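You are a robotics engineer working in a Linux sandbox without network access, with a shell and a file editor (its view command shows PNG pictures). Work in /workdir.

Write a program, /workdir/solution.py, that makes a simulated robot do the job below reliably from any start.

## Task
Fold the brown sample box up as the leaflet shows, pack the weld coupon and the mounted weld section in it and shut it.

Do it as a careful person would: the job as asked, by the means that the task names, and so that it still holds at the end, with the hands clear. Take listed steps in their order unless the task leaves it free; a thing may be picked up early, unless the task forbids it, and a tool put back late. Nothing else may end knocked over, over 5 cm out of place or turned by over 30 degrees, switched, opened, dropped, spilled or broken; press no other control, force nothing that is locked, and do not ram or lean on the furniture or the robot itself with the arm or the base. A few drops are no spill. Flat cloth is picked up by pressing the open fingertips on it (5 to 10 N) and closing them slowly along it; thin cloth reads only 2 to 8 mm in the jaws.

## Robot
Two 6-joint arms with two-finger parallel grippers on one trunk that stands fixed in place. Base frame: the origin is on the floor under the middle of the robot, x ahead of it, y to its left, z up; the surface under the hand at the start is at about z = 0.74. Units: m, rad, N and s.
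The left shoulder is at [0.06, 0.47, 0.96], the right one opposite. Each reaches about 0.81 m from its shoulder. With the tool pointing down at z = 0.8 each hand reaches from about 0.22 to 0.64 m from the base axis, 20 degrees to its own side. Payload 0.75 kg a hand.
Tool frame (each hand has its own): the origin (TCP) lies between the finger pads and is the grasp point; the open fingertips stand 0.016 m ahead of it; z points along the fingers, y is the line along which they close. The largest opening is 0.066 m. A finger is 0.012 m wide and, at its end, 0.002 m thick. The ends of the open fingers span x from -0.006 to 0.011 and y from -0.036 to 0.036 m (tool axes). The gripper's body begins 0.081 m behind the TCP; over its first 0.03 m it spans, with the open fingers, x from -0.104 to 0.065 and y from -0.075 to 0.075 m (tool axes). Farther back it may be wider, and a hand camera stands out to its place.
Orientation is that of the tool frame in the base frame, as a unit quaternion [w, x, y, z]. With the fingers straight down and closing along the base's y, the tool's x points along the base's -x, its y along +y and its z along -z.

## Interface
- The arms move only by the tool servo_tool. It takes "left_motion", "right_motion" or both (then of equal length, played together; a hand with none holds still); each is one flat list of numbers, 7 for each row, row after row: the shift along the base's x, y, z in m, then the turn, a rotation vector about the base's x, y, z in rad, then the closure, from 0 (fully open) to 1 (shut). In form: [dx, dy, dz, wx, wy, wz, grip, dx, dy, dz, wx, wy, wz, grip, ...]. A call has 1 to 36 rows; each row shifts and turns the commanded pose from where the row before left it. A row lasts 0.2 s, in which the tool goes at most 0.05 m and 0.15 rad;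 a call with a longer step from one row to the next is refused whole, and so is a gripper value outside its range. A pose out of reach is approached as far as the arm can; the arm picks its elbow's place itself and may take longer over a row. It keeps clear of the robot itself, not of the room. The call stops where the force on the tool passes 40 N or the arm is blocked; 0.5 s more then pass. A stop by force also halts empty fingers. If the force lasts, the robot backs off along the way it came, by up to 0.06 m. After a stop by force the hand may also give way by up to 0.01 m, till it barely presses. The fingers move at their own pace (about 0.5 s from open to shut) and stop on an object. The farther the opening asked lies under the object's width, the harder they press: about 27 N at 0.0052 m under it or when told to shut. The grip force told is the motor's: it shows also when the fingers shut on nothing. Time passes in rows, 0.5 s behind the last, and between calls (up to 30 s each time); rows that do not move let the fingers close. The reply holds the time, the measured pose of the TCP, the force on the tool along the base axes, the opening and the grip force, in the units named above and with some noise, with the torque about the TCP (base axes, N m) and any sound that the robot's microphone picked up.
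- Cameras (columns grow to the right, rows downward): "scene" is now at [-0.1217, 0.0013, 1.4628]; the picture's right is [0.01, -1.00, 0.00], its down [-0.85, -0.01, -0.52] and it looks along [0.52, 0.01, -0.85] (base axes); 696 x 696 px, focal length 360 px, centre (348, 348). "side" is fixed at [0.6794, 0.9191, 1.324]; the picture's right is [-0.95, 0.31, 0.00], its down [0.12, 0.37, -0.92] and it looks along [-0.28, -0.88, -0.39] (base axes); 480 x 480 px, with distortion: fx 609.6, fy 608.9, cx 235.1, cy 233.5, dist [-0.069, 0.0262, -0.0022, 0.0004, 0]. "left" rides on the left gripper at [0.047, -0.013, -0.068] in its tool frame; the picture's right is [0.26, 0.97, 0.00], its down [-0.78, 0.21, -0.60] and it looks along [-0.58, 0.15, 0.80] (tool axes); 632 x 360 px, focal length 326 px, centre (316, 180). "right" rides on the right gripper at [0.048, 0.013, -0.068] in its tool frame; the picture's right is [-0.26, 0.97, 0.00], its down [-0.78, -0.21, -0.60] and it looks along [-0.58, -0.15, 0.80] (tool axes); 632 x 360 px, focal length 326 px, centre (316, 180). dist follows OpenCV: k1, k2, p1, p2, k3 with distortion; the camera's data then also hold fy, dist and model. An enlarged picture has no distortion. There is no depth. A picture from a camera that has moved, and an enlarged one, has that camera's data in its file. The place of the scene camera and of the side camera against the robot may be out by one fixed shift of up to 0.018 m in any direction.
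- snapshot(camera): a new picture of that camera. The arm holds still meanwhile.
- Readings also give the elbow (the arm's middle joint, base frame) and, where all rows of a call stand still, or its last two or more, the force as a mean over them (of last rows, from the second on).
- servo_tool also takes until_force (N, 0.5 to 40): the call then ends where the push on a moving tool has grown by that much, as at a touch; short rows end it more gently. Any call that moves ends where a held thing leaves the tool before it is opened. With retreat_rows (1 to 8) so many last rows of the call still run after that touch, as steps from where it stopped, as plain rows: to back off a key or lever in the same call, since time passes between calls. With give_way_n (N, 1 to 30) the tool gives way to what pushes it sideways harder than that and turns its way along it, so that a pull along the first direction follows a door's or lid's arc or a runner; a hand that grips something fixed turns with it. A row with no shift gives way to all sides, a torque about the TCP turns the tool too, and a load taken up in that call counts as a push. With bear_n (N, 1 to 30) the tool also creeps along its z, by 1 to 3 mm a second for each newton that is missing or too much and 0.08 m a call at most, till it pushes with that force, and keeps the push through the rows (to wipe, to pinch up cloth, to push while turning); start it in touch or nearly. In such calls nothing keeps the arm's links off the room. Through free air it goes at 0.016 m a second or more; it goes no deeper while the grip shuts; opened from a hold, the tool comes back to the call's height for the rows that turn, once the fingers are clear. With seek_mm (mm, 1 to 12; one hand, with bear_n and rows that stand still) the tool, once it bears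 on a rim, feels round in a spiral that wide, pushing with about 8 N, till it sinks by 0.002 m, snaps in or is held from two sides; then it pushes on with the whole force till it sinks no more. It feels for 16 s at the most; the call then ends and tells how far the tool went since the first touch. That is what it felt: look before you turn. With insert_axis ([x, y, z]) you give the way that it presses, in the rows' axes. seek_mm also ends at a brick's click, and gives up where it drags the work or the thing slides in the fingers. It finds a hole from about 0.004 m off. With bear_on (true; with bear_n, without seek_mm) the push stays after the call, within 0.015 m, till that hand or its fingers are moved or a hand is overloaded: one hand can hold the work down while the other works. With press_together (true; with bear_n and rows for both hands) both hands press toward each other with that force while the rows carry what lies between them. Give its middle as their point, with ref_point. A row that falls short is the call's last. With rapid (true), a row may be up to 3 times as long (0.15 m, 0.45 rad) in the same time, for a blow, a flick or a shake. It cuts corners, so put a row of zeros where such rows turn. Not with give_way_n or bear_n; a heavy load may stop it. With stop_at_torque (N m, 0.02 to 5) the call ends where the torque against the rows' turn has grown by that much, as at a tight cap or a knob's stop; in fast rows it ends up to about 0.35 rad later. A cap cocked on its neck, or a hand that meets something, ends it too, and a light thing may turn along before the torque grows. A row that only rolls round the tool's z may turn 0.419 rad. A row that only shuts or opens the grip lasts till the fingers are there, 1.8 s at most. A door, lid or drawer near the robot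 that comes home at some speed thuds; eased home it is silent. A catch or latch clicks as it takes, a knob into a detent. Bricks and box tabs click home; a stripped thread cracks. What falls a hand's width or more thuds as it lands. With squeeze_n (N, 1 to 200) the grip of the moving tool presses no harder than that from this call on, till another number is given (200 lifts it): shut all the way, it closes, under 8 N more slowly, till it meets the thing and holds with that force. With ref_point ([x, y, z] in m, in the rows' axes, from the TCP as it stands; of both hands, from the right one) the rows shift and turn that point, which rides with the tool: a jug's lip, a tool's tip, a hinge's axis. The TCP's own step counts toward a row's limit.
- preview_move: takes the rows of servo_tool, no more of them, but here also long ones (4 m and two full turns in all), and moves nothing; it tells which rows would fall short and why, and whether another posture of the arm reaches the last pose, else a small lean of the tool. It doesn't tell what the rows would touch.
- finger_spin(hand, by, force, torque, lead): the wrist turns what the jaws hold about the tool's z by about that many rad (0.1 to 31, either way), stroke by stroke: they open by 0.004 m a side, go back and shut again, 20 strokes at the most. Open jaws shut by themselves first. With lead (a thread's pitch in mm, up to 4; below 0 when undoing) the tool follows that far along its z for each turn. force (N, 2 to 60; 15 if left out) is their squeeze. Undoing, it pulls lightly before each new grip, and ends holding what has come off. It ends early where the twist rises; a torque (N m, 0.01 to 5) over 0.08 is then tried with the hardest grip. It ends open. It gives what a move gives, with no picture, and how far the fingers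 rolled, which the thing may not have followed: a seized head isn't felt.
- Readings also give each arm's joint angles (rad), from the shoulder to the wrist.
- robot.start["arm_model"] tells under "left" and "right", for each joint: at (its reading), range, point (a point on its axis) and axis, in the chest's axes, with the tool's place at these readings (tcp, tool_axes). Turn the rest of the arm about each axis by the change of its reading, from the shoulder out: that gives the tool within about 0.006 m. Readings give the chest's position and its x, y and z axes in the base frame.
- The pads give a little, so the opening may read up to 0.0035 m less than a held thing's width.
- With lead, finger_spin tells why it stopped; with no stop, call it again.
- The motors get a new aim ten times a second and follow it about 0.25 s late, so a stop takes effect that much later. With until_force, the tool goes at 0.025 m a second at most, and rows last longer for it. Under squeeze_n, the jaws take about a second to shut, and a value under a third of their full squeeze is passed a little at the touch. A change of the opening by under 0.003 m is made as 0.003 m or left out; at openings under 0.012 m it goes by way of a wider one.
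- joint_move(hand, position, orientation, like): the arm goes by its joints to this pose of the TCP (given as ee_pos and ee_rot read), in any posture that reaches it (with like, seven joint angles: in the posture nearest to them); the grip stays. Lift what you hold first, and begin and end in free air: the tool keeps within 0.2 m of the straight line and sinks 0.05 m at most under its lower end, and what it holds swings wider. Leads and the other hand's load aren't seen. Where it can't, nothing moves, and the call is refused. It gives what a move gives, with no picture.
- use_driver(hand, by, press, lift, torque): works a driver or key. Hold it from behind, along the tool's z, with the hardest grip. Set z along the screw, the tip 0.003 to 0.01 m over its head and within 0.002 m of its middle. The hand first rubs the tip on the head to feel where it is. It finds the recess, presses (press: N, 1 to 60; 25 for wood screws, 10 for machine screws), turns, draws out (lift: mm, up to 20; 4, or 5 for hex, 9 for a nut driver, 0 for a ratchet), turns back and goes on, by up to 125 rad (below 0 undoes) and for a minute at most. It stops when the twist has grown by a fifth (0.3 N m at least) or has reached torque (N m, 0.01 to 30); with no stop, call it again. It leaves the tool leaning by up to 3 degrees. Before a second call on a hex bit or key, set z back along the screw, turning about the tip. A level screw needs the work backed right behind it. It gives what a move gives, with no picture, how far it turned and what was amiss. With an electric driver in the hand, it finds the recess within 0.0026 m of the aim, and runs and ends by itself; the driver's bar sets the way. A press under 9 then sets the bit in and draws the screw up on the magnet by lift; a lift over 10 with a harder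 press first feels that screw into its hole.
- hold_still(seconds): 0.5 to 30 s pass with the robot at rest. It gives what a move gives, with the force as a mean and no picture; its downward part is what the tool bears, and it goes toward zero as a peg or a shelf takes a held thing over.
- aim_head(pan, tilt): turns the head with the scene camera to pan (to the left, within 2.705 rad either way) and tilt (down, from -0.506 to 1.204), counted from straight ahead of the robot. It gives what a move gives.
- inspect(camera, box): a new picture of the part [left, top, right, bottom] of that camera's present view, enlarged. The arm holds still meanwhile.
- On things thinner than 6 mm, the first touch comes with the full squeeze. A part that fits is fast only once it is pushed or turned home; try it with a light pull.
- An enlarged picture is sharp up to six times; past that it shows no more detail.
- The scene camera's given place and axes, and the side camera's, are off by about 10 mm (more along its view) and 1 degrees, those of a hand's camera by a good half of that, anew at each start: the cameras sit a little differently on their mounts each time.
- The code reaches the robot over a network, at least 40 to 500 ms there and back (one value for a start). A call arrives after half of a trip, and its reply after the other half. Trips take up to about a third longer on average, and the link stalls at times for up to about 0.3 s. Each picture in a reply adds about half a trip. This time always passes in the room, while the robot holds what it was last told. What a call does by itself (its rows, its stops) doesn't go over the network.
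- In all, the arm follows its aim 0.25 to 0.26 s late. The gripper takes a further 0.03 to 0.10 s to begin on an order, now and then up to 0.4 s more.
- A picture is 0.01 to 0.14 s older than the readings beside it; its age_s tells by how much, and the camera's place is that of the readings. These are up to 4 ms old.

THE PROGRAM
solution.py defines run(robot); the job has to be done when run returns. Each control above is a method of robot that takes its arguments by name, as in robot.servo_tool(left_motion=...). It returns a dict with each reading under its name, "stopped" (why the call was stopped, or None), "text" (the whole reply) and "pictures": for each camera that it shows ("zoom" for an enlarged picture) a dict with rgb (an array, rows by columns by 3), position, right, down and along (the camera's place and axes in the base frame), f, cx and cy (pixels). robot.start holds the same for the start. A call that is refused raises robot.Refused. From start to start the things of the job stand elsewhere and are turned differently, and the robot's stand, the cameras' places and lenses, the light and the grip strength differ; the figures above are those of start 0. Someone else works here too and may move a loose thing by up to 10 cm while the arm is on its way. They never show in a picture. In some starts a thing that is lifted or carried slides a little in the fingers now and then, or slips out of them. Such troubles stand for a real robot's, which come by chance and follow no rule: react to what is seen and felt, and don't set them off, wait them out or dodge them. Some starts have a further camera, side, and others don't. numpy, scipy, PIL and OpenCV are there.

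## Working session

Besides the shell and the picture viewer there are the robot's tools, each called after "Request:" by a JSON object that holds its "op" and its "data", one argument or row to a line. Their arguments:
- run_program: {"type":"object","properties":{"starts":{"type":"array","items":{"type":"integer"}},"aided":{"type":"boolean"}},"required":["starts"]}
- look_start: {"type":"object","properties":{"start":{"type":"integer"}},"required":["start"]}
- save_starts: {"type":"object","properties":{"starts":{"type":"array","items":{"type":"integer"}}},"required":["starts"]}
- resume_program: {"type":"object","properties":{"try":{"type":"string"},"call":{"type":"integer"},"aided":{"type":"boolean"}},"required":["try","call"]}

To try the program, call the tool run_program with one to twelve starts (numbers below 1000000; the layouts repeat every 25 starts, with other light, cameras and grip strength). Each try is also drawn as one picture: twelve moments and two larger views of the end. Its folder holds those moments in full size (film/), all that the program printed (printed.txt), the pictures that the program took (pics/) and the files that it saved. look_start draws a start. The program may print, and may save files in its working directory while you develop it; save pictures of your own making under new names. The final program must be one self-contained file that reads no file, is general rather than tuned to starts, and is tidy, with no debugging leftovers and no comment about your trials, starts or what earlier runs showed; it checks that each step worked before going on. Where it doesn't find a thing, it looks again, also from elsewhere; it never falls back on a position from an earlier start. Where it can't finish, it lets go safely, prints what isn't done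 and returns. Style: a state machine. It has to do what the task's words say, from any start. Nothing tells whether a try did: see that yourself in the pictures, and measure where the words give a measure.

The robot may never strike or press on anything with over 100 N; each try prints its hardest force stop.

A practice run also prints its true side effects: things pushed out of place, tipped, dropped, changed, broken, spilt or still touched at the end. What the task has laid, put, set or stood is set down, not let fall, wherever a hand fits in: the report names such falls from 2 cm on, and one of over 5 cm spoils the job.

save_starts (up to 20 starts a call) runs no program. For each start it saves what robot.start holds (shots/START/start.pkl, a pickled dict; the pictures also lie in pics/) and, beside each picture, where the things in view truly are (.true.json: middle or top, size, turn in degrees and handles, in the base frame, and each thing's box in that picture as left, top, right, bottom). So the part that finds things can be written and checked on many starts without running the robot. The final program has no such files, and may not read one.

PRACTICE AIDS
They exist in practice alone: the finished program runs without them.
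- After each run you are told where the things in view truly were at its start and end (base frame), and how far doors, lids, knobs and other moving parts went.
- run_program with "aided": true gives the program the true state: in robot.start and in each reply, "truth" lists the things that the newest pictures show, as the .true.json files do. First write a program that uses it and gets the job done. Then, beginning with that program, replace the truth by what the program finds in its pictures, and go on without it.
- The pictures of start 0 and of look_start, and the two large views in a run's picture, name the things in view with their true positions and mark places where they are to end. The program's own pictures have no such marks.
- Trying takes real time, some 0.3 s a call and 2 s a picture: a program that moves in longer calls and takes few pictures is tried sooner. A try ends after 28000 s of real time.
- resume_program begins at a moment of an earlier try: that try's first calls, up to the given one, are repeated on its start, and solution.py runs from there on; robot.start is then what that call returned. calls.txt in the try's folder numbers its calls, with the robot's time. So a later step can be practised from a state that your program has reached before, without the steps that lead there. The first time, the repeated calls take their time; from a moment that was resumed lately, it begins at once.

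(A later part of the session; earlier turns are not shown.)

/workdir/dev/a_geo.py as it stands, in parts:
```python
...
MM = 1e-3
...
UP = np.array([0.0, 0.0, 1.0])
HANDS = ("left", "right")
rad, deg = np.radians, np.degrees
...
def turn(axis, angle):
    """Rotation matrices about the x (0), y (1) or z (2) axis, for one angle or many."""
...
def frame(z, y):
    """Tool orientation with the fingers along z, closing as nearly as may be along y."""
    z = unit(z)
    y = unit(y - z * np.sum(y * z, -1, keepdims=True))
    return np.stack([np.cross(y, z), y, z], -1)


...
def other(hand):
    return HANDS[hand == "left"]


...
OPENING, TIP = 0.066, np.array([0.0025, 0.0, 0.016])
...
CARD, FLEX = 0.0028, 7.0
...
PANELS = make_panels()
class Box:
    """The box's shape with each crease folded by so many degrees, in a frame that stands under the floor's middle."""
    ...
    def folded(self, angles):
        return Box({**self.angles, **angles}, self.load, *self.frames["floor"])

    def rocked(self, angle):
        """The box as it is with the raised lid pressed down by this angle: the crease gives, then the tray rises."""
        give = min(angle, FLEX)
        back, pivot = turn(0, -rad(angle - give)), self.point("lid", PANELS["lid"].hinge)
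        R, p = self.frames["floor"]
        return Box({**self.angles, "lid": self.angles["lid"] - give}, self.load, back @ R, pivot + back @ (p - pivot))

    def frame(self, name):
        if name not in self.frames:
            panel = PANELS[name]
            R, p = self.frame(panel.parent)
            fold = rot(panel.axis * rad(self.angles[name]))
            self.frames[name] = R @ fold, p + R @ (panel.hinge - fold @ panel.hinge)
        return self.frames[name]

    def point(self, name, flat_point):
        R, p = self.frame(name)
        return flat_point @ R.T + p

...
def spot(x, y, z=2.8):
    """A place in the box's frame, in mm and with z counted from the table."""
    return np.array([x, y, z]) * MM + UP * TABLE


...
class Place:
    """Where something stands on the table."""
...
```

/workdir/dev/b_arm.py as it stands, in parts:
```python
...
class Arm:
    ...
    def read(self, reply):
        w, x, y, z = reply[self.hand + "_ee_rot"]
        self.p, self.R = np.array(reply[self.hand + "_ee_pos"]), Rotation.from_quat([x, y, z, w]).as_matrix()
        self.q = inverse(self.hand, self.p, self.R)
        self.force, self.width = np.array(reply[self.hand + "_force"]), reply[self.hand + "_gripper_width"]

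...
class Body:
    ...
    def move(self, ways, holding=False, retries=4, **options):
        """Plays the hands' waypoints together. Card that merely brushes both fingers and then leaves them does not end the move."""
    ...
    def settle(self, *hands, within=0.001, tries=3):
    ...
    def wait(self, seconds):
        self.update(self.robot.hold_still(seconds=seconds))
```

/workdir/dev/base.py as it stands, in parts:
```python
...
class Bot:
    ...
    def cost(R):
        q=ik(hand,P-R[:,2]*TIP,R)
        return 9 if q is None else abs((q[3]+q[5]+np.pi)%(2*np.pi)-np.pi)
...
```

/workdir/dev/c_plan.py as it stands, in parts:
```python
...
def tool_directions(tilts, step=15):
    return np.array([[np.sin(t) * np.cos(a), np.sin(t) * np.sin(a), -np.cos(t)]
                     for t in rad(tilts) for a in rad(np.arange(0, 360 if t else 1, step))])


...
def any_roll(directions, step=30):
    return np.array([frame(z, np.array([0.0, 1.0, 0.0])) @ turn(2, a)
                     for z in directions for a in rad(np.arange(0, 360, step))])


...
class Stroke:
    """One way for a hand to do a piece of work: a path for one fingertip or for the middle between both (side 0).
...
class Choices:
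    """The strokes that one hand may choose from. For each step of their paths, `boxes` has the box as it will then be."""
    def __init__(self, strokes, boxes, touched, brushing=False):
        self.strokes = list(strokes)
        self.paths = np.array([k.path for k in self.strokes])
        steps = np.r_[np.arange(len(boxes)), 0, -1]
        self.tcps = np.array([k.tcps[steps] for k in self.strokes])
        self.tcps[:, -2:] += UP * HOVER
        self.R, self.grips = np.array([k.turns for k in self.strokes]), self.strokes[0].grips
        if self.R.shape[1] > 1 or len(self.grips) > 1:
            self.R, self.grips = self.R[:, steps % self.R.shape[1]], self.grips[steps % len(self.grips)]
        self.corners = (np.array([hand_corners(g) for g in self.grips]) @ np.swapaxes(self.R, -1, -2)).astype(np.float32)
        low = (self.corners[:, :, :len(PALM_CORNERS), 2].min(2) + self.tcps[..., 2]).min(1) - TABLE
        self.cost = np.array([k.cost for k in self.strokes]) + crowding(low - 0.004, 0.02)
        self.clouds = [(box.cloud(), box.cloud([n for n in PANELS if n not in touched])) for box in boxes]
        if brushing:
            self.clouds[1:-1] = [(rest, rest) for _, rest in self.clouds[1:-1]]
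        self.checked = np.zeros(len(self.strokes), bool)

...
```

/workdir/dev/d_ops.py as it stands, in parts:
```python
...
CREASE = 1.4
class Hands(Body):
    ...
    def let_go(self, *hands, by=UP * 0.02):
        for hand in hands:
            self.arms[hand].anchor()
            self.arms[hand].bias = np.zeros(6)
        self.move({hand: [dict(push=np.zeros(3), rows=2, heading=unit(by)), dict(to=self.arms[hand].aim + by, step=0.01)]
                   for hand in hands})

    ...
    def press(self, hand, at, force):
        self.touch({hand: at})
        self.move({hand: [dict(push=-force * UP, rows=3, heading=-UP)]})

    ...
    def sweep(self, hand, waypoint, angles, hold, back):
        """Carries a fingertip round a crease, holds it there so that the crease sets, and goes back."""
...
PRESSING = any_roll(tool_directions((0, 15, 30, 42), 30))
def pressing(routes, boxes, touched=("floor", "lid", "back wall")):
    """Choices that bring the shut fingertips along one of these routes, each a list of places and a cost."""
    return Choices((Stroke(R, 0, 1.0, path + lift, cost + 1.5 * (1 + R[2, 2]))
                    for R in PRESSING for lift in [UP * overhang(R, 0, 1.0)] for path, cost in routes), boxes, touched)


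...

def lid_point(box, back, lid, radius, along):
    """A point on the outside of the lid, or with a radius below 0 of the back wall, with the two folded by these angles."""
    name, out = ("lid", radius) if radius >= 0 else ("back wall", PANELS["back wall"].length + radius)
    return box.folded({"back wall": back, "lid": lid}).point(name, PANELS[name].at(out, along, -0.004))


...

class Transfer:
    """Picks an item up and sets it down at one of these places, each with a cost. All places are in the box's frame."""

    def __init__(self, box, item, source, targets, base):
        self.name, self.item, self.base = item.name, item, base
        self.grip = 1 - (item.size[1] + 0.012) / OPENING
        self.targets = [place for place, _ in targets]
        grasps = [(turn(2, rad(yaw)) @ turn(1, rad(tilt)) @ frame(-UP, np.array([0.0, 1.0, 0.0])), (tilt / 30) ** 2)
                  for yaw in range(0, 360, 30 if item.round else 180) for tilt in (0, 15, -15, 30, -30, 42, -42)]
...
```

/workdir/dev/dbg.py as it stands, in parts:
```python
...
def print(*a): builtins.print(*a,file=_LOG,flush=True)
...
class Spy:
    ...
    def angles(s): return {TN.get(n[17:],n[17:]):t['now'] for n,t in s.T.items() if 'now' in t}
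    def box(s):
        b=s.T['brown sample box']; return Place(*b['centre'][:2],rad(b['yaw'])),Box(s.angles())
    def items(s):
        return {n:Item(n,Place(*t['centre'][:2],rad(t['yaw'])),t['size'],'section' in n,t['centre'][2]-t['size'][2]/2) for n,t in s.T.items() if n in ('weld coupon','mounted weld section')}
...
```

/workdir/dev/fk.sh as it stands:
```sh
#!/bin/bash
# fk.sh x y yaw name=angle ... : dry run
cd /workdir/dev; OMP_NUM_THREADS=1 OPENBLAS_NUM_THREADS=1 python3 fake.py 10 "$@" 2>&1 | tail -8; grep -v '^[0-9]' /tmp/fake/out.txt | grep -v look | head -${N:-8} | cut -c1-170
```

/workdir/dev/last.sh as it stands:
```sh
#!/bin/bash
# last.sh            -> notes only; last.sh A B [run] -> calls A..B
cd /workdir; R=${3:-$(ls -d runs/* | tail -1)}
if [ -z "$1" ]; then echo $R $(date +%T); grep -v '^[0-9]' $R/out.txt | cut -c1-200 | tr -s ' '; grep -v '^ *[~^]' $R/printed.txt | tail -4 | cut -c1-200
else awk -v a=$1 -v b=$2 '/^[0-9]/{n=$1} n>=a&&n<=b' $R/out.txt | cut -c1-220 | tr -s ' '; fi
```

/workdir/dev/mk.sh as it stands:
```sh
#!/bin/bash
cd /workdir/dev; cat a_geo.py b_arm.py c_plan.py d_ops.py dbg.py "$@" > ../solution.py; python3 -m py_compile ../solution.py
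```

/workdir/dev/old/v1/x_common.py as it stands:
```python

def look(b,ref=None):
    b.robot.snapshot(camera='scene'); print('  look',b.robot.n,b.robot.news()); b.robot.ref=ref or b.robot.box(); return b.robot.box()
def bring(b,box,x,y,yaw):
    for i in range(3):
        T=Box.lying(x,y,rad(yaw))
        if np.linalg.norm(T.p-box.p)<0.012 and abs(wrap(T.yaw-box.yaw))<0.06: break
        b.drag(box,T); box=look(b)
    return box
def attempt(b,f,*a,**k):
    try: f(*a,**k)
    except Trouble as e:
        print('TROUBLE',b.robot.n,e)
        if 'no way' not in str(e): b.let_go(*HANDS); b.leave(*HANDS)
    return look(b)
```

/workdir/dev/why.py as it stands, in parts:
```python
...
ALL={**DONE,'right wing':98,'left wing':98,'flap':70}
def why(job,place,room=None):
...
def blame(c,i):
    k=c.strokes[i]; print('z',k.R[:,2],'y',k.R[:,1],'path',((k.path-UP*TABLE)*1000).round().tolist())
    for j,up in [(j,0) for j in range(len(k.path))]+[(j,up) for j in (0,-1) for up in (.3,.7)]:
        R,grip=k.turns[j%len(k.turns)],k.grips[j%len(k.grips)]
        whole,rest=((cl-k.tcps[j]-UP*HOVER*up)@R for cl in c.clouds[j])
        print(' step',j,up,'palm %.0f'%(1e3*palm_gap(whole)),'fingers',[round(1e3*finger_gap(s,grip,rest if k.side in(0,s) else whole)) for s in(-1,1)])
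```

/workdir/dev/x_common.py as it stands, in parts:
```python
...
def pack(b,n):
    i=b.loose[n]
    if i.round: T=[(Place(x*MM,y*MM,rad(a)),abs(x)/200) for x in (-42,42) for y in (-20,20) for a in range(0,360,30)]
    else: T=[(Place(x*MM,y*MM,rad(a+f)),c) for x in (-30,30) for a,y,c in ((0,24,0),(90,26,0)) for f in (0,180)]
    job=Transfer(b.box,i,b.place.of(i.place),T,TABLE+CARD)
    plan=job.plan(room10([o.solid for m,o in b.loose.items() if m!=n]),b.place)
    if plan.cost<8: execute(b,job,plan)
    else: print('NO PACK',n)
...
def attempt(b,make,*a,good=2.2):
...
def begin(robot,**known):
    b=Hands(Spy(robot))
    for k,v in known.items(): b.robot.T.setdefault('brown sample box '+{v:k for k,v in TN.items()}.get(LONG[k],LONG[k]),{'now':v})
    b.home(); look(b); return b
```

```bash
cd /workdir; ./dev/last.sh 0 200 | grep -v "touch\|travel\|home" | cut -c1-220
```

```text
 look 2 fl=70.1 wt=80.4 fw=89.5 iw=98.6 Rs=88.7 Rw=98.0 lid=19.2 Lw=99.1 Ls=89 Lfe=89 Rfe=89 Rbe=82 Lbe=86 box=(415,120,166.0,0)
 do 2 RaiseBack 2.4 r dir-90 tilt42 q[33 27 132 112 30 -60] | l dir90 tilt15 q[-36 41 91 -20 45 -9] |
5 settle l[2 -20 9] e[2 0 -2] F[2 0 1] 
9 press l[-1 -19 2] e[-1 1 0] F[0 0 32] box=(416,119,166.0,0) 
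10 perform r[-2 299 23] e[-2 2 2] F[2 2 2] 
11 settle r[-1 298 21] e[-1 0 1] F[2 2 2] 
12 perform r[-1 160 62] e[-1 2 0] F[3 5 3] fl=71.4 lid=59.8 bw=7.8 
TROUBLE 13 stopped in row 3 (right hand): the force on the tool passed its limit at 40 N (the readings are from after the stop); the commanded pose is now the measured one
14 let_go r[-5 149 71] e[0 2 0] F[-4 -4 -4] | l[0 -18 21] e[0 0 -1] F[-2 1 -3] lid=47.2 bw=3.0 box=(422,154,167.0,5) 
15 leave r[-4 150 118] e[1 3 -2] F[-1 -1 -4] | l[-1 -18 118] e[0 0 -2] F[-1 1 -3] lid=43.9 box=(422,155,167.0,12) 
 look 17 fl=72.7 lid=43.9 Ls=90.3 bw=2.9 box=(423,153,168.0,0)
```

```bash
cd /workdir/dev; sed -n '/^class FoldOver/,/^class FoldEar/p' d_ops.py | sed -n 22,42p
```

```text
        touched = (name, "inner wall", *(n for n, p in PANELS.items() if p.parent == name))
        routes = []
        for a in (0.015, -0.03):
            for b in (-0.035, 0, 0.035):
                at = PANELS[panel.parent].corners.mean(0) + UP * CARD / 2 + panel.out * a + panel.axis * b
                first = at if self.on_lid else flat(0, 205)
                routes.append((np.array([box.point("lid", first), rocked.point("lid", first), self.down.point(panel.parent, at)]),
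                               ((a - 0.015) / 0.07) ** 2 + (b / 0.07) ** 2))
        super().__init__(Choices(workers, boxes, touched), pressing(routes, [box, rocked, boxes[-1]]),
                         (([0, 1, -2], slice(None)), (slice(0, -2), [2])))

    def place(self, angle, along):
        return self.down.folded({self.name: angle}).point(self.name, self.panel.at(self.radius, along, -0.0024))

    def perform(self, hands, hand, worker, holder):
        helper, out = other(hand), self.panel.out
        hands.move({helper: [dict(to=holder.path[0] + UP * 0.012), dict(to=holder.path[1], step=0.008)]})
        hands.settle(helper, tries=1)
        hands.touch({hand: worker.path[0]})
        level = UP * (hands.arms[hand].tip[2] - worker.path[0][2])
        outside, under = worker.path[:2] + level
```

```bash
cd /workdir/dev; python - <<'EOF'
s=open('d_ops.py').read()
a=s.index('def lid_point'); b=s.index('class Transfer')
open('old/shut_v1.py','w').write(s[a:b])
new='''class Crimp(Job):
    """Pushes a panel that already stands farther over, so that it springs back less."""

    def __init__(self, box, name, top, hold=8):
        self.name, self.hold, panel = name, hold, PANELS[name]
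        self.panel, self.radius = panel, panel.length - 0.013
        self.down = box.rocked(box.angles["lid"]) if panel.parent == "lid" else box
        self.angles = np.linspace(box.angles[name], top, 5)
        boxes = [self.down.folded({name: a}) for a in (self.angles[0], *self.angles)]
        workers = []
        for along in (-0.03, 0, 0.03):
            arc = [self.place(a, along) for a in self.angles]
            workers += [Stroke(R, 0, 1.0, [arc[0] + panel.out * 0.022, *arc], (along / 0.06) ** 2 + 3 * (0.6 + R[:, 2] @ panel.out) ** 2,
                               along=along) for R in PRESSING if R[:, 2] @ panel.out < -0.2]
        routes = [(np.array([b.point(panel.parent, at) for b in (box, self.down)]), ((a - 0.015) / 0.07) ** 2 + (k / 0.07) ** 2)
                  for a in (0.015, -0.03) for k in (-0.035, 0, 0.035)
                  for at in [PANELS[panel.parent].corners.mean(0) + UP * CARD / 2 + panel.out * a + panel.axis * k]]
        touched = (name, *(n for n, p in PANELS.items() if p.parent == name))
        super().__init__(Choices(workers, boxes, touched), pressing(routes, [box, boxes[-1]]))

    def place(self, angle, along):
        return self.down.folded({self.name: angle}).point(self.name, self.panel.at(self.radius, along, -0.004))

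    def perform(self, hands, hand, worker, holder):
        helper, out = other(hand), self.panel.out
        hands.move({helper: [dict(to=holder.path[0] + UP * 0.012)]})
        hands.press(helper, holder.path[1], 26)
        hands.move({hand: [dict(to=worker.path[0], step=0.03)]})
        hands.settle(hand, within=0.002, tries=1)

        def waypoint(angle, load):
            force = load * CREASE * self.panel.width / self.radius * min(1, (angle - self.angles[0]) / 40)
            return dict(to=self.place(angle, worker.along), push=force * (UP * np.cos(rad(angle)) - out * np.sin(rad(angle))), rows=2)

        hands.sweep(hand, waypoint, self.angles, self.hold, self.angles[-1] * 0.55)
        hands.let_go(hand, by=out * 0.02)
        hands.let_go(helper, by=holder.path[0] - holder.path[1] + UP * 0.015)


class RaiseBack(Job):
    """Pinches a wing and lifts the lid by it round the back wall's crease."""

    GRIP, TOP = 0.45, 72

    def __init__(self, box):
        backs = np.linspace(box.angles["back wall"], self.TOP, 6)
        boxes = [box] + [box.folded({"back wall": back}) for back in (*backs, 0.6 * self.TOP)]
        self.turns = [turn(0, rad(b.angles["back wall"])) for b in boxes]
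        workers = []
        for name in ("left wing", "right wing"):
            wing, R = PANELS[name], box.frame(name)[0]
            for y in (0.19, 0.21):
                at = wing.at(0.016) * [1, 0, 1] + [0, y, 0]
                for first, last in product((-20, 0, 20), (30, 42, 54)):
                    leans = np.interp([b.angles["back wall"] for b in boxes], backs[[0, -1]], (first, last)) - box.angles["lid"] - backs[0]
                    workers += [Stroke(turn(0, rad(leans)) @ frame(-R @ wing.out, side * R[:, 2]), 0, [self.GRIP] + [1.0] * 6 + [self.GRIP],
                                       [b.point(name, at) for b in boxes], (y - 0.19) * 20 + ((last - first - self.TOP) / 70) ** 2)
                                for side in (-1, 1)]
        routes = [(np.array([spot(x, y)] * 2), (x / 100) ** 2 + ((y - 20) / 70) ** 2) for x in (-50, -25, 0, 25, 50) for y in (-15, 20)]
        super().__init__(Choices(workers, boxes, ("left wing", "right wing")), pressing(routes, [box, boxes[-2]], ("floor",)))

    def perform(self, hands, hand, worker, holder):
        hands.press(other(hand), holder.path[0], 26)
        hands.move({hand: [dict(to=worker.path[0], step=0.03)]})
        hands.settle(hand, within=0.002, tries=1)
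        hands.move({hand: [dict(grip=1.0, rows=3)]})
        way = [dict(to=to, R=R, step=0.012, push=T @ [0, 1.5, 2.5]) for to, R, T in zip(worker.path, worker.turns, self.turns)]
        hands.move({hand: way[2:-1]})
        hands.settle(hand, within=0.003, tries=1)
        hands.wait(8)
        hands.move({hand: [dict(way[-1], push=np.zeros(3)), dict(grip=self.GRIP, rows=2)]})
        hands.let_go(hand, by=-0.04 * worker.turns[-1][:, 2])
        hands.let_go(other(hand))


def lid_point(box, back, lid, radius, along):
    """A point on the outside of the lid, with the back wall and the lid folded by these angles."""
    return box.folded({"back wall": back, "lid": lid}).point("lid", PANELS["lid"].at(radius, along, -0.004))


class Shut(Job):
    """One hand holds the front wall down while the other strokes the lid up, over and down."""

    STAGES = ((50, 30, 0.11), (66, 40, 0.11), (80, 46, 0.11), (88, 52, 0.115), (90, 62, 0.12), (90, 74, 0.125), (90, 82, 0.13), (90, 90, 0.13))

    def __init__(self, box):
        now = (box.angles["back wall"], box.angles["lid"])
        stages = [stage for stage in self.STAGES if sum(stage[:2]) > sum(now) + 8]
        boxes = [box, box] + [box.folded({"back wall": back, "lid": lid}) for back, lid, _ in stages]
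        workers = []
        for along in (-0.03, 0, 0.03):
            edge = lid_point(box, *now, PANELS["lid"].length, along) - UP * 0.035
            path = [edge + [0, 0.04, 0], edge + [0, 0.005, 0]] + [lid_point(box, *stage, along) for stage in stages]
            workers += [Stroke(R, 0, 1.0, path, (along / 0.06) ** 2 + 3 * (0.65 + R[1, 2]) ** 2) for R in PRESSING if R[1, 2] < -0.4]
        holders = (Stroke(R, 0, 1.0, [spot(x, -73, 47)], (x / 80) ** 2 + 4 * (0.8 - R[1, 2]) ** 2)
                   for R in any_roll(tool_directions((42, 52), 15)) if R[1, 2] > 0.5 for x in (-40, 0, 40))
        super().__init__(Choices(workers, boxes, ("lid", "flap", "back wall")),
                         Choices(holders, [boxes[-5]], ("front wall", "wall top", "inner wall")), ((slice(0, -6), [0]),))

    def perform(self, hands, hand, worker, holder):
        helper = other(hand)
        hands.press(helper, holder.path[0], 14)
        hands.move({hand: [dict(to=worker.path[0], step=0.03)]})
        hands.settle(hand, within=0.003, tries=1)
        for to in worker.path[1:-4]:
            hands.move({hand: [dict(to=to, step=0.015)]})
        hands.let_go(helper, by=np.array([0, -0.01, 0.02]))
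        hands.move({helper: [dict(to=holder.path[0] + [0, -0.07, 0.03])]})
        for to in worker.path[-4:]:
            hands.move({hand: [dict(to=to, step=0.008, push=-1.5 * UP)]})
        for force in (5, 12, 25):
            hands.move({hand: [dict(push=-force * UP, rows=4)]})
        hands.wait(8)
        hands.let_go(hand)
        hands.move({hand: [dict(to=worker.path[-1] + UP * 0.1, step=0.01)]})
        hands.wait(3)


'''
open('d_ops.py','w').write(s[:a]+new+s[b:])
EOF
cat > e14.py <<'EOF'

def run(robot):
    b=begin(robot,Rs=89,Ls=89,Lfe=89,Rfe=89,fw=89.5,wt=80,iw=98.6,Rbe=82,Lbe=86,Rw=98,Lw=99,fl=70,lid=19); A=lambda n:b.box.angles[n]
    attempt(b,Crimp,'flap',165,good=3)
    attempt(b,RaiseBack,good=3)
    if A('back wall')<20 and not os.environ.get('FAKE'): return
    for n in ('weld coupon','mounted weld section'): pack(b,n)
    attempt(b,Shut,good=3)
EOF
./mk.sh x_common.py e14.py
cat > /tmp/w.py <<'EOF'
import sys; sys.path.insert(0,'/workdir/dev')
from why import *
P=Place(.415,.12,rad(166))
why(Crimp(Box(ALL),'flap',165),P)
J=RaiseBack(Box({**ALL,'flap':98})); c=J.workers; a=c.cost.copy()
why(J,P)
for i in np.argsort(a)[:1]: print(a[i],c.cost[i]); blame(c,i)
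J=Shut(Box({**ALL,'back wall':38,'lid':19,'flap':98})); c=J.workers; a=c.cost.copy()
why(J,P)
EOF
python /tmp/w.py
```

```text
standing 0.0
workers 468 own 468 box 456 0.0 left 0 inf right 296 0.0
holders 2664 own 2664 box 1223 0.0 left 359 0.2 right 983 0.0
together 58483 0.46917284582381585
plan 0.47458215034206847
standing 0.0
workers 72 own 72 box 30 0.6 left 8 0.8 right 0 inf
holders 4440 own 4440 box 387 0.3 left 335 0.3 right 0 inf
together 0 inf
plan inf
0.0008163265306122448 3.681688733520934
z [-0.139 -0.339 -0.931] y [ 0.99  -0.048 -0.131] path [[-85.0, 182.0, 36.0], [-85.0, 182.0, 36.0], [-85.0, 170.0, 60.0], [-85.0, 153.0, 80.0], [-85.0, 131.0, 95.0], [-85.0, 106.0, 104.0], [-85.0, 80.0, 107.0], [-85.0, 131.0, 95.0]]
 step 0 0 palm 4 fingers [17, 10]
 step 1 0 palm 4 fingers [11, 11]
 step 2 0 palm 4 fingers [11, 11]
 step 3 0 palm 5 fingers [11, 11]
 step 4 0 palm 5 fingers [11, 11]
 step 5 0 palm 5 fingers [11, 11]
 step 6 0 palm 6 fingers [12, 12]
 step 7 0 palm 5 fingers [17, 11]
 step 0 0.3 palm 29 fingers [35, 34]
 step 0 0.7 palm 62 fingers [64, 62]
 step -1 0.3 palm 29 fingers [22, 19]
 step -1 0.7 palm 62 fingers [35, 15]
standing 0.0
workers 216 own 216 box 216 0.0 left 0 inf right 6 2.3
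holders 432 own 432 box 248 0.0 left 217 0.0 right 0 inf
together 53532 0.0016729084152876804
plan 2.2931563097621033
```

```bash
cd /workdir/dev; python - <<'EOF'
s=open('d_ops.py').read()
a=s.index('class RaiseBack'); b=s.index('def lid_point')
open('old/raise_wing.py','w').write(s[a:b])
new='''class CreaseBack(Job):
    """Pins the back wall to the table and tips the tray up by one side, which folds the back wall's crease."""

    GRIP, TOP = 0.4, 65

    def __init__(self, box):
        angles = np.r_[0, np.linspace(0, self.TOP, 6), 0.4 * self.TOP]
        boxes = [box] + [box.tipped(a) for a in angles[1:]]
        self.turns = turn(0, -rad(angles))
        workers = []
        for name, y, first, swing in product(("left side", "right side"), (-0.04, 0), (42, 30, 15), (self.TOP, 45)):
            side, R = PANELS[name], box.frame(name)[0]
            path = [b.point(name, side.at(0.026) + [0, y, 0]) for b in boxes]
            leans = turn(0, rad(first - angles * swing / self.TOP))
            workers += [Stroke(leans @ frame(-R @ side.out, k * R[:, 2]), 0, [self.GRIP] + [1.0] * 6 + [self.GRIP], path,
                               (y + 0.04) * 8 + (self.TOP - swing) / 30) for k in (-1, 1)]
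        routes = [(np.array([spot(x, 116)]), (x / 40) ** 2) for x in (-15, 0, 15)]
        super().__init__(Choices(workers, boxes, ("left side", "right side")), pressing(routes, [boxes[-2]]), ((slice(0, -2), [0]),))

    def perform(self, hands, hand, worker, holder):
        hands.press(other(hand), holder.path[0], 26)
        hands.move({hand: [dict(to=worker.path[0], step=0.03)]})
        hands.settle(hand, within=0.002, tries=1)
        hands.move({hand: [dict(grip=1.0, rows=3)]})
        way = [dict(to=to, R=R, step=0.015, push=2.5 * T[:, 2]) for to, R, T in zip(worker.path, worker.turns, self.turns)]
        hands.move({hand: way[2:-1]})
        hands.wait(8)
        hands.move({hand: [*way[-3:3:-1], dict(way[-1], push=np.zeros(3))]})
        hands.let_go(other(hand), by=UP * 0.035)
        hands.move({hand: [dict(way[1], push=np.zeros(3)), dict(grip=self.GRIP, rows=2)],
                    other(hand): [dict(to=holder.path[0] + [0, -0.01, 0.08], rows=5)]})
        hands.let_go(hand)


'''
open('d_ops.py','w').write(s[:a]+new+s[b:])
s=open('a_geo.py').read()
s=s.replace('''    def frame(self, name):
        if name not in''','''    def tipped(self, angle):
        """The box as it is with the back wall flat on the table and the tray turned up by this angle."""
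        back, pivot = turn(0, -rad(angle)), self.point("floor", PANELS["back wall"].hinge)
        R, p = self.frames["floor"]
        return Box({**self.angles, "back wall": angle}, self.load, back @ R, pivot + back @ (p - pivot))

    def frame(self, name):
        if name not in''')
open('a_geo.py','w').write(s)
EOF
sed -i 's/RaiseBack/CreaseBack/' e14.py
./mk.sh x_common.py e14.py
cat > /tmp/w.py <<'EOF'
import sys; sys.path.insert(0,'/workdir/dev')
from why import *
P=Place(.415,.12,rad(166))
J=CreaseBack(Box({**ALL,'flap':98})); c=J.workers; a=c.cost.copy()
why(J,P)
for i in np.argsort(a)[:1]: print(a[i],c.cost[i]); blame(c,i)
J=Shut(Box({**ALL,'back wall':28,'lid':19,'flap':98})); c=J.workers; a=c.cost.copy()
why(J,P)
EOF
python /tmp/w.py
```

```text
standing 0.0
workers 48 own 48 box 20 0.0 left 10 0.3 right 0 inf
holders 1332 own 1332 box 100 1.0 left 16 1.9 right 90 1.0
together 12 5.12248967900088
plan 5.564322519849698
0.0 inf
z [ 0.017  0.669 -0.743] y [-1.     0.012 -0.013] path [[-92.0, -40.0, 27.0], [-92.0, -40.0, 27.0], [-92.0, -31.0, 54.0], [-92.0, -16.0, 78.0], [-92.0, 3.0, 98.0], [-92.0, 27.0, 113.0], [-92.0, 54.0, 123.0], [-92.0, -16.0, 78.0]]
 step 0 0 palm 38 fingers [-7, 22]
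 step 1 0 palm 38 fingers [-7, 3]
 step 2 0 palm 38 fingers [-7, 3]
 step 3 0 palm 38 fingers [-7, 3]
 step 4 0 palm 38 fingers [-7, 3]
 step 5 0 palm 38 fingers [-7, 3]
 step 6 0 palm 38 fingers [-7, 3]
 step 7 0 palm 38 fingers [-7, 22]
 step 0 0.3 palm 60 fingers [19, 26]
 step 0 0.7 palm 90 fingers [53, 53]
 step -1 0.3 palm 66 fingers [10, 23]
 step -1 0.7 palm 105 fingers [32, 32]
standing 0.0
workers 216 own 216 box 216 0.0 left 0 inf right 5 2.3
holders 432 own 432 box 248 0.0 left 217 0.0 right 0 inf
together 53532 0.0016729084152876804
plan 2.2931563097621033
```

```bash
cd /workdir/dev; sed -i 's/GRIP, TOP = 0.4, 65/GRIP, TOP = 0.4, 55/; s/(-0.04, 0), (42, 30, 15), (self.TOP, 45))/(-0.04, -0.02), (40, 30, 20), (self.TOP, 40))/' d_ops.py; ./mk.sh x_common.py e14.py; python /tmp/w.py | grep -v step
```

```text
standing 0.0
workers 48 own 48 box 20 0.1 left 10 0.1 right 0 inf
holders 1332 own 1332 box 223 0.1 left 76 0.2 right 190 0.1
together 188 2.9315370059931
plan 3.0934818325809843
0.0 inf
z [ 0.017  0.643 -0.766] y [-1.     0.011 -0.013] path [[-92.0, -40.0, 27.0], [-92.0, -40.0, 27.0], [-92.0, -33.0, 50.0], [-92.0, -21.0, 71.0], [-92.0, -6.0, 89.0], [-92.0, 12.0, 105.0], [-92.0, 33.0, 116.0], [-92.0, -21.0, 71.0]]
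standing 0.0
workers 216 own 216 box 216 0.0 left 0 inf right 5 2.3
holders 432 own 432 box 248 0.0 left 217 0.0 right 0 inf
together 53532 0.0016729084152876804
plan 2.2931563097621033
```

```bash
cd /workdir/dev; sed -i 's/good=3/good=4/g' e14.py; ./mk.sh x_common.py e14.py; N=20 ./fk.sh 0.415 0.12 166 right_side=89 left_side=89 front_ear=89 front_wall=89.5 wall_top=80 inner_wall=99 back_ear=85 box_lid=19 lid_wing=98 lid_flap=70
```

```text
  do 3 Crimp flap 0.5 r dir-60 tilt42 q[24 30 121 68 46 109] | l dir120 tilt15 q[-57 53 61 -6 51 -129] |
  do 27 CreaseBack  3.0 l dir93 tilt20 q[-36 25 118 -34 33 -84] | r dir-60 tilt30 q[46 51 74 37 46 40] |
  do 47 Transfer weld coupon 0.0 l dir0 tilt0 q[-27 34 103 0 43 -70] |
  do 67 Transfer mounted weld section 0.2 l dir0 tilt0 q[-18 54 61 0 65 -69] |
  here inf best 1.2 (380,80,175) 4s
  do 86 Carry  0.0 l dir180 tilt1 q[-52 30 103 1 46 52] |
  here inf best 1.2 (380,80,175) 4s
  do 97 Carry  0.0 l dir180 tilt1 q[-52 30 103 1 46 52] |
  here inf best 1.2 (380,80,175) 4s
  do 108 Carry  0.0 l dir180 tilt1 q[-52 30 103 1 46 52] |
  here inf best 1.2 (380,80,175) 4s
NO WAY Shut ()
```

Request:
{"op": "resume_program", "data": {
  "try": "035_start10",
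  "call": 462,
  "aided": true
}}

```text
start 10: the program ran to its end; ended at 1299 s after 111 calls; force stops 0; side effects: none; picture: runs/039_start10/film.png
truly, at the start (base frame, m): brown sample box middle [0.433, -0.084, 0.741], turned 180.0 degrees; weld coupon middle [0.434, 0.28, 0.749], turned 43.0 degrees; brown sample box inside top [0.433, -0.085, 0.743], turned 180.0 degrees; mounted weld section middle [0.581, 0.296, 0.749], turned -99.0 degrees; brown sample box right side middle [0.317, -0.084, 0.741], turned to 0.0 degrees (shut 90.0, open 0.0); brown sample box right back ear middle [0.318, -0.189, 0.741], turned to 0.0 degrees (shut 90.0, open 0.0); brown sample box right front ear middle [0.318, 0.024, 0.741], turned to -0.0 degrees (shut 90.0, open 0.0); brown sample box back wall middle [0.433, -0.19, 0.741], turned to -0.0 degrees (shut 90.0, open 0.0); brown sample box front wall middle [0.433, 0.022, 0.741], turned to -0.0 degrees (shut 90.0, open 0.0); brown sample box wall top middle [0.433, 0.049, 0.741], turned to -0.0 degrees (shut 90.0, open 0.0); brown sample box inner wall middle [0.433, 0.076, 0.741], turned to 0.0 degrees (shut 90.0, open 0.0); brown sample box right lid wing middle [0.328, -0.293, 0.741], turned to 0.0 degrees (shut 90.0, open 0.0); brown sample box left side middle [0.549, -0.084, 0.741], turned to 0.0 degrees (shut 90.0, open 0.0); brown sample box lid middle [0.433, -0.29, 0.741], turned to 0.0 degrees (shut 90.0, open 0.0); brown sample box left back ear middle [0.549, -0.189, 0.741], turned to 0.0 degrees (shut 90.0, open 0.0); brown sample box left front ear middle [0.549, 0.024, 0.741], turned to -0.0 degrees (shut 90.0, open 0.0)
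truly, at the end (base frame, m): brown sample box middle [0.415, 0.114, 0.741], turned 165.0 degrees; weld coupon middle [0.433, 0.075, 0.752], turned -105.0 degrees; brown sample box inside top [0.414, 0.113, 0.743], turned 165.0 degrees; mounted weld section middle [0.369, 0.102, 0.752], turned -163.0 degrees; brown sample box wall top middle [0.435, 0.19, 0.79], turned to 89.1 degrees (shut 90.0, open 0.0); brown sample box front wall middle [0.436, 0.194, 0.766], turned to 89.4 degrees (shut 90.0, open 0.0); brown sample box inner wall middle [0.434, 0.187, 0.766], turned to 90.0 degrees (shut 90.0, open 0.0); brown sample box right side middle [0.326, 0.138, 0.766], turned to 89.5 degrees (shut 90.0, open 0.0); brown sample box lid flap middle [0.403, 0.07, 0.915], turned to 101.0 degrees (shut 90.0, open 0.0); brown sample box right lid wing middle [0.316, 0.069, 0.849], turned to 97.9 degrees (shut 90.0, open 0.0); brown sample box lid middle [0.393, 0.03, 0.852], turned to 56.6 degrees (shut 90.0, open 0.0)
truly, parts that move: brown sample box right side turns from 90 (shut) to 0 (open) degrees: 0 at the start, 0 to 89.5 on the way, 89.5 at the end; brown sample box right back ear turns from 90 (shut) to 0 (open) degrees: 0 at the start, 0 to 90.1 on the way, 86.8 at the end; brown sample box right front ear turns from 90 (shut) to 0 (open) degrees: -0 at the start, -0 to -0 on the way, -0 at the end; brown sample box back wall turns from 90 (shut) to 0 (open) degrees: -0 at the start, -2.3 to 90.5 on the way, 51.7 at the end; brown sample box front wall turns from 90 (shut) to 0 (open) degrees: -0 at the start, -0 to 90.1 on the way, 89.4 at the end; brown sample box wall top turns from 90 (shut) to 0 (open) degrees: -0 at the start, -0 to 89.2 on the way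, 89.1 at the end; brown sample box inner wall turns from 90 (shut) to 0 (open) degrees: 0 at the start, 0 to 98.6 on the way, 90 at the end; brown sample box right lid wing turns from 90 (shut) to 0 (open) degrees: 0 at the start, 0 to 98 on the way, 97.9 at the end
```

```bash
cd /workdir; ./dev/last.sh 0 300 | grep -v "touch\|travel\|home" | cut -c1-220
```

```text
 look 2 fl=70.1 wt=80.4 fw=89.5 iw=98.6 Rs=88.7 Rw=98.0 lid=19.2 Lw=99.1 Ls=89 Lfe=89 Rfe=89 Rbe=82 Lbe=86 box=(415,120,166.0,0)
 do 2 Crimp flap 0.5 r dir-60 tilt42 q[24 30 121 68 46 109] | l dir120 tilt15 q[-57 53 61 -6 51 -129] |
4 perform l[4 174 31] e[4 1 0] F[0 1 2] 
6 settle l[2 176 10] e[2 0 -2] F[5 -6 2] box=(415,120,166.0,4) 
10 press l[-1 178 2] e[-1 2 -1] F[1 -1 28] 
11 perform r[0 319 29] e[0 2 4] F[3 2 2] 
12 settle r[-5 316 27] e[-5 -2 2] F[1 0 2] 
13 sweep r[0 282 30] e[0 -3 2] F[4 5 2] fl=104.6 
14 sweep r[0 272 26] e[0 -2 -1] F[3 6 2] fl=126.2 
15 sweep r[0 265 20] e[0 1 -1] F[2 5 5] fl=145.0 
16 sweep r[0 260 10] e[0 3 -2] F[2 4 10] fl=172.0 
17 settle r[0 260 10] e[0 3 -2] F[2 10 12] 
18 settle r[0 259 10] e[0 1 -2] F[1 6 8] 
19 settle r[-1 258 10] e[-1 1 -2] F[2 5 5] 
20 sweep 
21 sweep r[-1 284 34] e[-1 -2 6] F[-4 -3 -4] fl=103.4 
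22 let_go r[-3 304 39] e[-2 0 4] F[-3 -3 -4] 
23 let_go l[1 176 33] e[3 1 0] F[-7 7 -3] lid=19.3 box=(413,120,167.0,0) 
24 leave r[-2 306 123] e[-1 2 3] F[1 0 -4] | l[2 175 120] e[3 0 0] F[0 0 -3] 
 look 27 fl=103.3 Ls=90.2 bw=-2.0 box=(413,120,167.0,0)
 do 27 CreaseBack 3.0 l dir94 tilt20 q[-37 24 119 -35 32 -85] | r dir-60 tilt30 q[46 51 73 37 46 39] |
30 settle r[0 114 13] e[0 -2 0] F[1 3 1] 
34 press r[-1 112 7] e[-1 -4 -1] F[0 -3 29] 
35 perform l[96 -39 27] e[4 1 0] F[-1 1 3] w40 
36 settle l[96 -43 25] e[4 -3 -3] F[4 -1 1] w40 
37 perform l[95 -41 25] e[3 -1 -3] F[2 -2 3] box=(412,122,167.0,0) 
38 perform l[89 29 117] e[-3 -4 1] F[6 -10 0] Rbe=86.8 Lbe=87.6 bw=56.1 box=(404,87,167.0,56) 
39 perform box=(404,86,167.0,57) 
40 perform l[92 -24 72] e[0 -2 1] F[-3 2 0] Rbe=81.8 Lbe=85.7 bw=24.1 box=(411,115,167.0,24) 
41 let_go r[-1 113 41] e[0 1 -1] F[-2 -5 -4] box=(411,114,168.0,24) 
42 perform l[91 -41 27] e[-1 -1 0] F[-1 1 4] w40 | r[-1 106 85] e[-1 0 0] F[-1 -1 -3] fl=98.6 lid=20.4 bw=20.6 box=(414,115,166.0,1) 
43 let_go l[94 -40 48] e[3 1 1] F[-2 1 -2] w40 box=(414,115,166.0,0) 
44 leave l[95 -40 120] e[3 1 0] F[0 0 -4] w40 | r[-1 106 121] e[-1 0 1] F[0 0 -3] box=(414,114,165.0,0) 
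 look 46 fl=97.9 lid=20.4 bw=20.6 box=(414,114,165.0,0)
 do 46 Transfer weld coupon 0.0 l dir0 tilt0 q[-27 34 103 0 43 -70] |
48 perform l[27 -166 5] e[4 -1 -1] F[0 0 1] 
49 settle l[26 -166 4] e[2 -1 -1] F[2 0 1] 
50 settle l[26 -166 4] e[3 0 -1] F[3 0 2] 
51 perform l[26 -165 1] e[2 0 0] F[3 0 2] 
52 perform l[24 -165 1] e[1 0 0] F[4 -1 2] w42 
53 perform l[22 -165 101] e[-2 0 0] F[0 0 -5] w42 
56 settle l[-30 27 104] e[0 1 -1] F[6 -4 -1] w42 
61 perform l[-30 27 5] e[0 1 0] F[5 -2 1] w53 box=(415,113,165.0,0) 
62 let_go l[-29 26 26] e[1 -1 1] F[-3 1 -3] w53 
63 leave l[-28 26 120] e[2 -1 0] F[0 0 -4] w53 
 look 65 box=(415,113,165.0,0)
 do 65 Transfer mounted weld section 0.2 l dir0 tilt0 q[-18 54 61 0 65 -69] |
67 perform l[-110 -220 5] e[3 0 -1] F[-1 0 2] 
68 settle l[-111 -220 4] e[2 0 -2] F[5 -1 1] 
69 settle l[-111 -219 4] e[2 0 -1] F[7 0 1] 
70 perform l[-112 -219 2] e[1 0 0] F[3 0 2] 
71 perform l[-112 -219 1] e[1 1 0] F[6 -1 2] w38 
72 perform l[-115 -219 101] e[-2 1 0] F[0 0 -3] w38 
74 settle l[42 20 105] e[0 0 0] F[-7 4 -2] w38 
79 perform l[43 19 5] e[1 -1 0] F[1 0 1] w52 
80 let_go l[43 19 27] e[1 1 2] F[-4 3 -4] w52 
81 leave l[44 18 120] e[2 0 0] F[-1 0 -4] w52 
 look 83 
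 do 83 Shut 1.3 r dir-90 tilt42 q[39 13 137 103 24 17] | l dir90 tilt52 q[-16 41 100 -64 61 -107] |
86 settle l[0 -72 55] e[0 1 0] F[4 0 2] 
89 press l[-1 -70 53] e[-1 3 0] F[0 2 16] wt=85.2 iw=93.9 
90 perform r[31 284 81] e[1 0 0] F[1 -1 2] wt=87.2 iw=92.0 
91 perform r[30 250 82] e[0 1 1] F[2 3 1] 
92 perform r[29 136 146] e[-1 1 1] F[2 5 1] wt=88.2 iw=90.9 lid=40.6 Rbe=85.5 bw=43.5 
93 perform r[28 76 152] e[-2 1 -1] F[2 7 0] lid=49.1 Rbe=87.2 Lbe=87.8 bw=59.8 
94 perform r[29 30 141] e[-1 2 0] F[2 8 0] lid=52.7 Rbe=88.4 Lbe=88.7 bw=74.6 
95 perform r[28 -1 127] e[-2 1 1] F[3 9 0] iw=90.0 Rbe=89.4 bw=87.4 box=(415,114,165.0,0) 
96 let_go l[0 -79 73] e[2 1 1] F[-6 1 -5] wt=89.2 lid=51.8 box=(415,114,166.0,0) 
97 perform l[2 -145 77] e[2 -2 0] F[0 0 -3] 
98 perform r[28 -20 107] e[-2 2 -3] F[3 9 1] lid=62.5 Lbe=90.0 bw=90.5 box=(415,114,165.0,0) 
99 perform r[27 -35 85] e[-3 2 -3] F[2 10 2] lid=75.1 box=(415,115,165.0,0) 
100 perform r[27 -44 69] e[-3 2 -3] F[3 10 2] lid=83.5 
101 perform r[27 -46 52] e[-3 3 -1] F[2 9 3] lid=91.3 
102 perform r[28 -47 50] e[-2 2 -3] F[1 3 5] lid=92.3 
103 perform r[28 -47 50] e[-2 1 -4] F[-1 -2 14] 
104 perform r[28 -47 49] e[-2 1 -4] F[1 8 28] 
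105 perform fl=102.0 box=(415,114,165.0,0) 
106 let_go r[28 -46 69] e[0 1 0] F[-2 -7 -3] fl=101.0 lid=86.5 bw=87.9 
107 perform r[27 -49 154] e[-3 0 0] F[-1 0 -4] lid=57.2 Rbe=86.9 Lbe=87.4 bw=53.7 
108 perform bw=51.7 
109 leave r[28 -49 157] e[-2 -1 4] F[0 -2 -2] | l[2 -144 120] e[2 -1 0] F[0 0 -4] 
 look 111 fl=101.0 wt=89.1 iw=90.0 lid=56.6 Rbe=86.8 Lbe=87.2 bw=51.7 box=(415,114,165.0,0)
```

```bash
cd /workdir/dev
python - <<'EOF'
s=open('d_ops.py').read()
a=s.index('def lid_point'); b=s.index('class Transfer')
open('old/shut_v2.py','w').write(s[a:b])
new='''class Shut(Job):
    """One open hand strokes the lid over and ends astride its crease; the other holds the front wall, then tucks the flap in."""

    STAGES = ((45, 40, 0.11), (62, 46, 0.095), (77, 48, 0.07), (84, 50, 0.046))
    ASTRIDE = (60, 71, 81, 88)

    def __init__(self, box):
        now, lid, flap = (box.angles["back wall"], box.angles["lid"]), PANELS["lid"], PANELS["flap"]
        stages = [stage for stage in self.STAGES if sum(stage[:2]) > sum(now) + 8]
        boxes = [box, box] + [box.folded({"back wall": back, "lid": angle}) for back, angle, _ in stages]
        boxes += [box.folded({"back wall": 90, "lid": angle, "flap": box.angles["flap"] if angle < 75 else 92}) for angle in self.ASTRIDE]
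        workers = []
        for R, along in product(any_roll(tool_directions((22, 30, 38)), 15), (-0.025, 0, 0.025)):
            side = np.sign(R[2, 1]) or 1
            behind = -side * OPENING * R[:, 1]
            if behind[1] > 0.046 and 0.028 < -behind[2] < 0.043 and R[1, 2] < -0.25:
                radii = [stage[2] for stage in stages] + [(behind[1] - 0.002) / np.sin(rad(angle)) for angle in self.ASTRIDE]
                edge = box.point("lid", lid.at(lid.length, along)) - UP * 0.03
                path = [edge + [0, 0.04, 0], edge + [0, 0.005, 0]]
                path += [b.point("lid", lid.at(r, along, -0.003)) for b, r in zip(boxes[2:], radii)]
                workers.append(Stroke(R, side, 0.0, path, (along / 0.05) ** 2 + (behind[0] / 0.03) ** 2))
        ajar, half, shut = boxes[-3:]
        self.folds = np.linspace(box.angles["flap"], 108, 5)
        tuckers = []
        for x in (-0.03, 0, 0.03):
            arc = [ajar.folded({"flap": angle}).point("flap", flap.at(0.026, x, -0.003)) for angle in self.folds]
            path = [spot(x / MM, -74, 47), spot(x / MM, -135, 62), arc[0] + [0, -0.012, 0.022], *arc, spot(x / MM, arc[-1][1] / MM, 56),
                    spot(x / MM, -95, 62), half.point("lid", lid.at(0.14, x, -0.025)), shut.point("lid", lid.at(0.138, x, -0.002))]
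            tuckers += [Stroke(R, 0, 1.0, path, (x / 0.06) ** 2 + 4 * (0.7 - R[1, 2]) ** 2)
                        for R in any_roll(tool_directions((42, 52))) if R[1, 2] > 0.5]
        super().__init__(Choices(workers, boxes, ("lid", "flap", "back wall"), True),
                         Choices(tuckers, [boxes[-5], boxes[-4], *[ajar] * 6, half, half, half, shut],
                                 ("front wall", "wall top", "inner wall", "flap", "lid")), ((slice(-6, -2), slice(0, -2)),))

    def perform(self, hands, hand, worker, holder):
        helper, forward = other(hand), np.array([0.0, -1.0, 0.0])
        hands.press(helper, holder.path[0], 14)
        hands.move({hand: [dict(to=worker.path[0], step=0.03)]})
        hands.settle(hand, within=0.003, tries=1)
        hands.move({hand: [dict(to=to, step=0.015) for to in worker.path[1:-4]]})
        hands.move({hand: [dict(to=worker.path[-4], step=0.008, push=2 * forward - 3 * UP)]})
        hands.let_go(helper, by=0.008 * forward + UP * 0.012)
        hands.move({helper: [dict(to=holder.path[1], step=0.02)]})
        hands.move({hand: [dict(to=worker.path[-3], step=0.005, push=-3.5 * UP)]})
        hands.move({helper: [dict(to=holder.path[2] + 0.03 * forward, step=0.02), dict(to=holder.path[2], step=0.015)]})
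        hands.settle(*HANDS, within=0.0015, tries=1)
        for to, load in zip(holder.path[3:8], (0, 1, 3, 5, 6)):
            hands.move({helper: [dict(to=to, rows=3, push=-load * forward)], hand: [dict(push=0.7 * load * forward - 3.5 * UP, rows=3)]})
        hands.move({helper: [dict(to=holder.path[8], rows=5)], hand: [dict(to=worker.path[-2], push=4 * forward - 8 * UP, rows=5)]})
        hands.move({helper: [dict(to=holder.path[9], push=np.zeros(3), rows=3)], hand: [dict(push=-8 * UP, rows=3)]})
        hands.move({helper: [dict(to=holder.path[10] + 0.03 * forward, step=0.02), dict(to=holder.path[10], step=0.02)]})
        hands.move({helper: [dict(to=holder.path[11], step=0.008), dict(push=-15 * UP, rows=3)]})
        hands.wait(8)
        hands.let_go(hand, by=UP * 0.03 - 0.01 * forward)
        hands.let_go(helper)
        hands.wait(3)


'''
open('d_ops.py','w').write(s[:a]+new+s[b:])
EOF
sed -i '/Crimp/d' e14.py; sed -i "s/A('back wall')<20/A('back wall')<14/" e14.py; echo "    b.wait(30); look(b)" >> e14.py
./mk.sh x_common.py e14.py
cat > /tmp/w.py <<'EOF'
import sys; sys.path.insert(0,'/workdir/dev')
from why import *
P=Place(.415,.114,rad(166))
J=Shut(Box({**ALL,'back wall':21,'lid':20,'flap':70})); c=J.workers; a=c.cost.copy(); h=J.holders.cost.copy()
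why(J,P)
for i in np.argsort(a)[:1]: print(a[i],c.cost[i]); blame(c,i)
for i in np.argsort(h)[:1]: print(h[i],J.holders.cost[i]); blame(J.holders,i)
EOF
python /tmp/w.py
```

```text
standing 0.0
workers 228 own 228 box 106 2.6 left 0 inf right 47 2.6
holders 432 own 432 box 432 0.0 left 366 0.0 right 0 inf
together 43344 2.557435246112092
plan 2.557435246112093
1.361032002765635e-32 3.3134373810493436
z [-0.    -0.5   -0.866] y [-0.     0.866 -0.5  ] path [[0.0, 282.0, 89.0], [0.0, 247.0, 89.0], [0.0, 128.0, 145.0], [0.0, 78.0, 135.0], [0.0, 55.0, 107.0], [0.0, 57.0, 85.0], [0.0, 28.0, 84.0], [0.0, 27.0, 71.0], [0.0, 27.0, 61.0], [0.0, 26.0, 55.0]]
 step 0 0 palm 66 fingers [75, 116]
 step 1 0 palm 65 fingers [68, 106]
 step 2 0 palm 51 fingers [69, 82]
 step 3 0 palm 50 fingers [68, 72]
 step 4 0 palm 62 fingers [64, 44]
 step 5 0 palm 68 fingers [51, 39]
 step 6 0 palm 85 fingers [61, 34]
 step 7 0 palm 75 fingers [56, 31]
 step 8 0 palm 66 fingers [51, 25]
 step 9 0 palm 59 fingers [47, 4]
 step 0 0.3 palm 77 fingers [82, 99]
 step 0 0.7 palm 112 fingers [92, 78]
 step -1 0.3 palm 85 fingers [63, 3]
 step -1 0.7 palm 119 fingers [92, 37]
0.0012337893585509826 0.36915426944215946
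z [-0.394  0.682 -0.616] y [ 0.546 -0.365 -0.754] path [[0.0, -74.0, 47.0], [0.0, -135.0, 62.0], [0.0, -94.0, 103.0], [0.0, -82.0, 81.0], [0.0, -78.0, 78.0], [0.0, -75.0, 76.0], [0.0, -71.0, 74.0], [0.0, -67.0, 73.0], [0.0, -67.0, 56.0], [0.0, -95.0, 62.0], [0.0, -53.0, 96.0], [0.0, -56.0, 56.0]]
 step 0 0 palm 17 fingers [28, 17]
 step 1 0 palm 67 fingers [58, 58]
 step 2 0 palm 71 fingers [62, 62]
 step 3 0 palm 49 fingers [41, 41]
 step 4 0 palm 45 fingers [39, 39]
 step 5 0 palm 41 fingers [39, 39]
 step 6 0 palm 37 fingers [40, 40]
 step 7 0 palm 34 fingers [42, 41]
 step 8 0 palm 35 fingers [34, 25]
 step 9 0 palm 58 fingers [34, 30]
 step 10 0 palm 50 fingers [56, 52]
 step 11 0 palm 35 fingers [39, 26]
 step 0 0.3 palm 26 fingers [40, 40]
 step 0 0.7 palm 50 fingers [57, 59]
 step -1 0.3 palm 55 fingers [51, 51]
 step -1 0.7 palm 81 fingers [68, 70]
```

```bash
cd /workdir/dev; sed -i 's/self.clouds\[1:-1\] = \[(rest, rest) for _, rest in self.clouds\[1:-1\]\]/self.clouds[1:] = [(rest, rest) for _, rest in self.clouds[1:]]/' c_plan.py; ./mk.sh x_common.py e14.py; python /tmp/w.py | grep -v step | head -5;  N=20 ./fk.sh 0.415 0.12 166 right_side=89 left_side=89 front_ear=89 front_wall=89.5 wall_top=80 inner_wall=99 back_ear=85 box_lid=19 lid_wing=98 lid_flap=70 back_wall=20
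```

```text
standing 0.0
workers 228 own 228 box 160 0.0 left 0 inf right 63 0.0
holders 432 own 432 box 432 0.0 left 366 0.0 right 0 inf
together 68172 0.0012337893585509826
plan 0.01518204410915175
  do 3 CreaseBack  3.0 l dir93 tilt20 q[-36 25 118 -34 33 -84] | r dir-60 tilt30 q[46 51 74 37 46 40] |
  do 23 Transfer weld coupon 0.0 l dir0 tilt0 q[-27 34 103 0 43 -70] |
  do 43 Transfer mounted weld section 0.2 l dir0 tilt0 q[-18 54 61 0 65 -69] |
  do 62 Shut  0.0 r dir-60 tilt38 q[26 23 119 57 46 -12] | l dir60 tilt52 q[-18 52 74 -45 85 120] |
```

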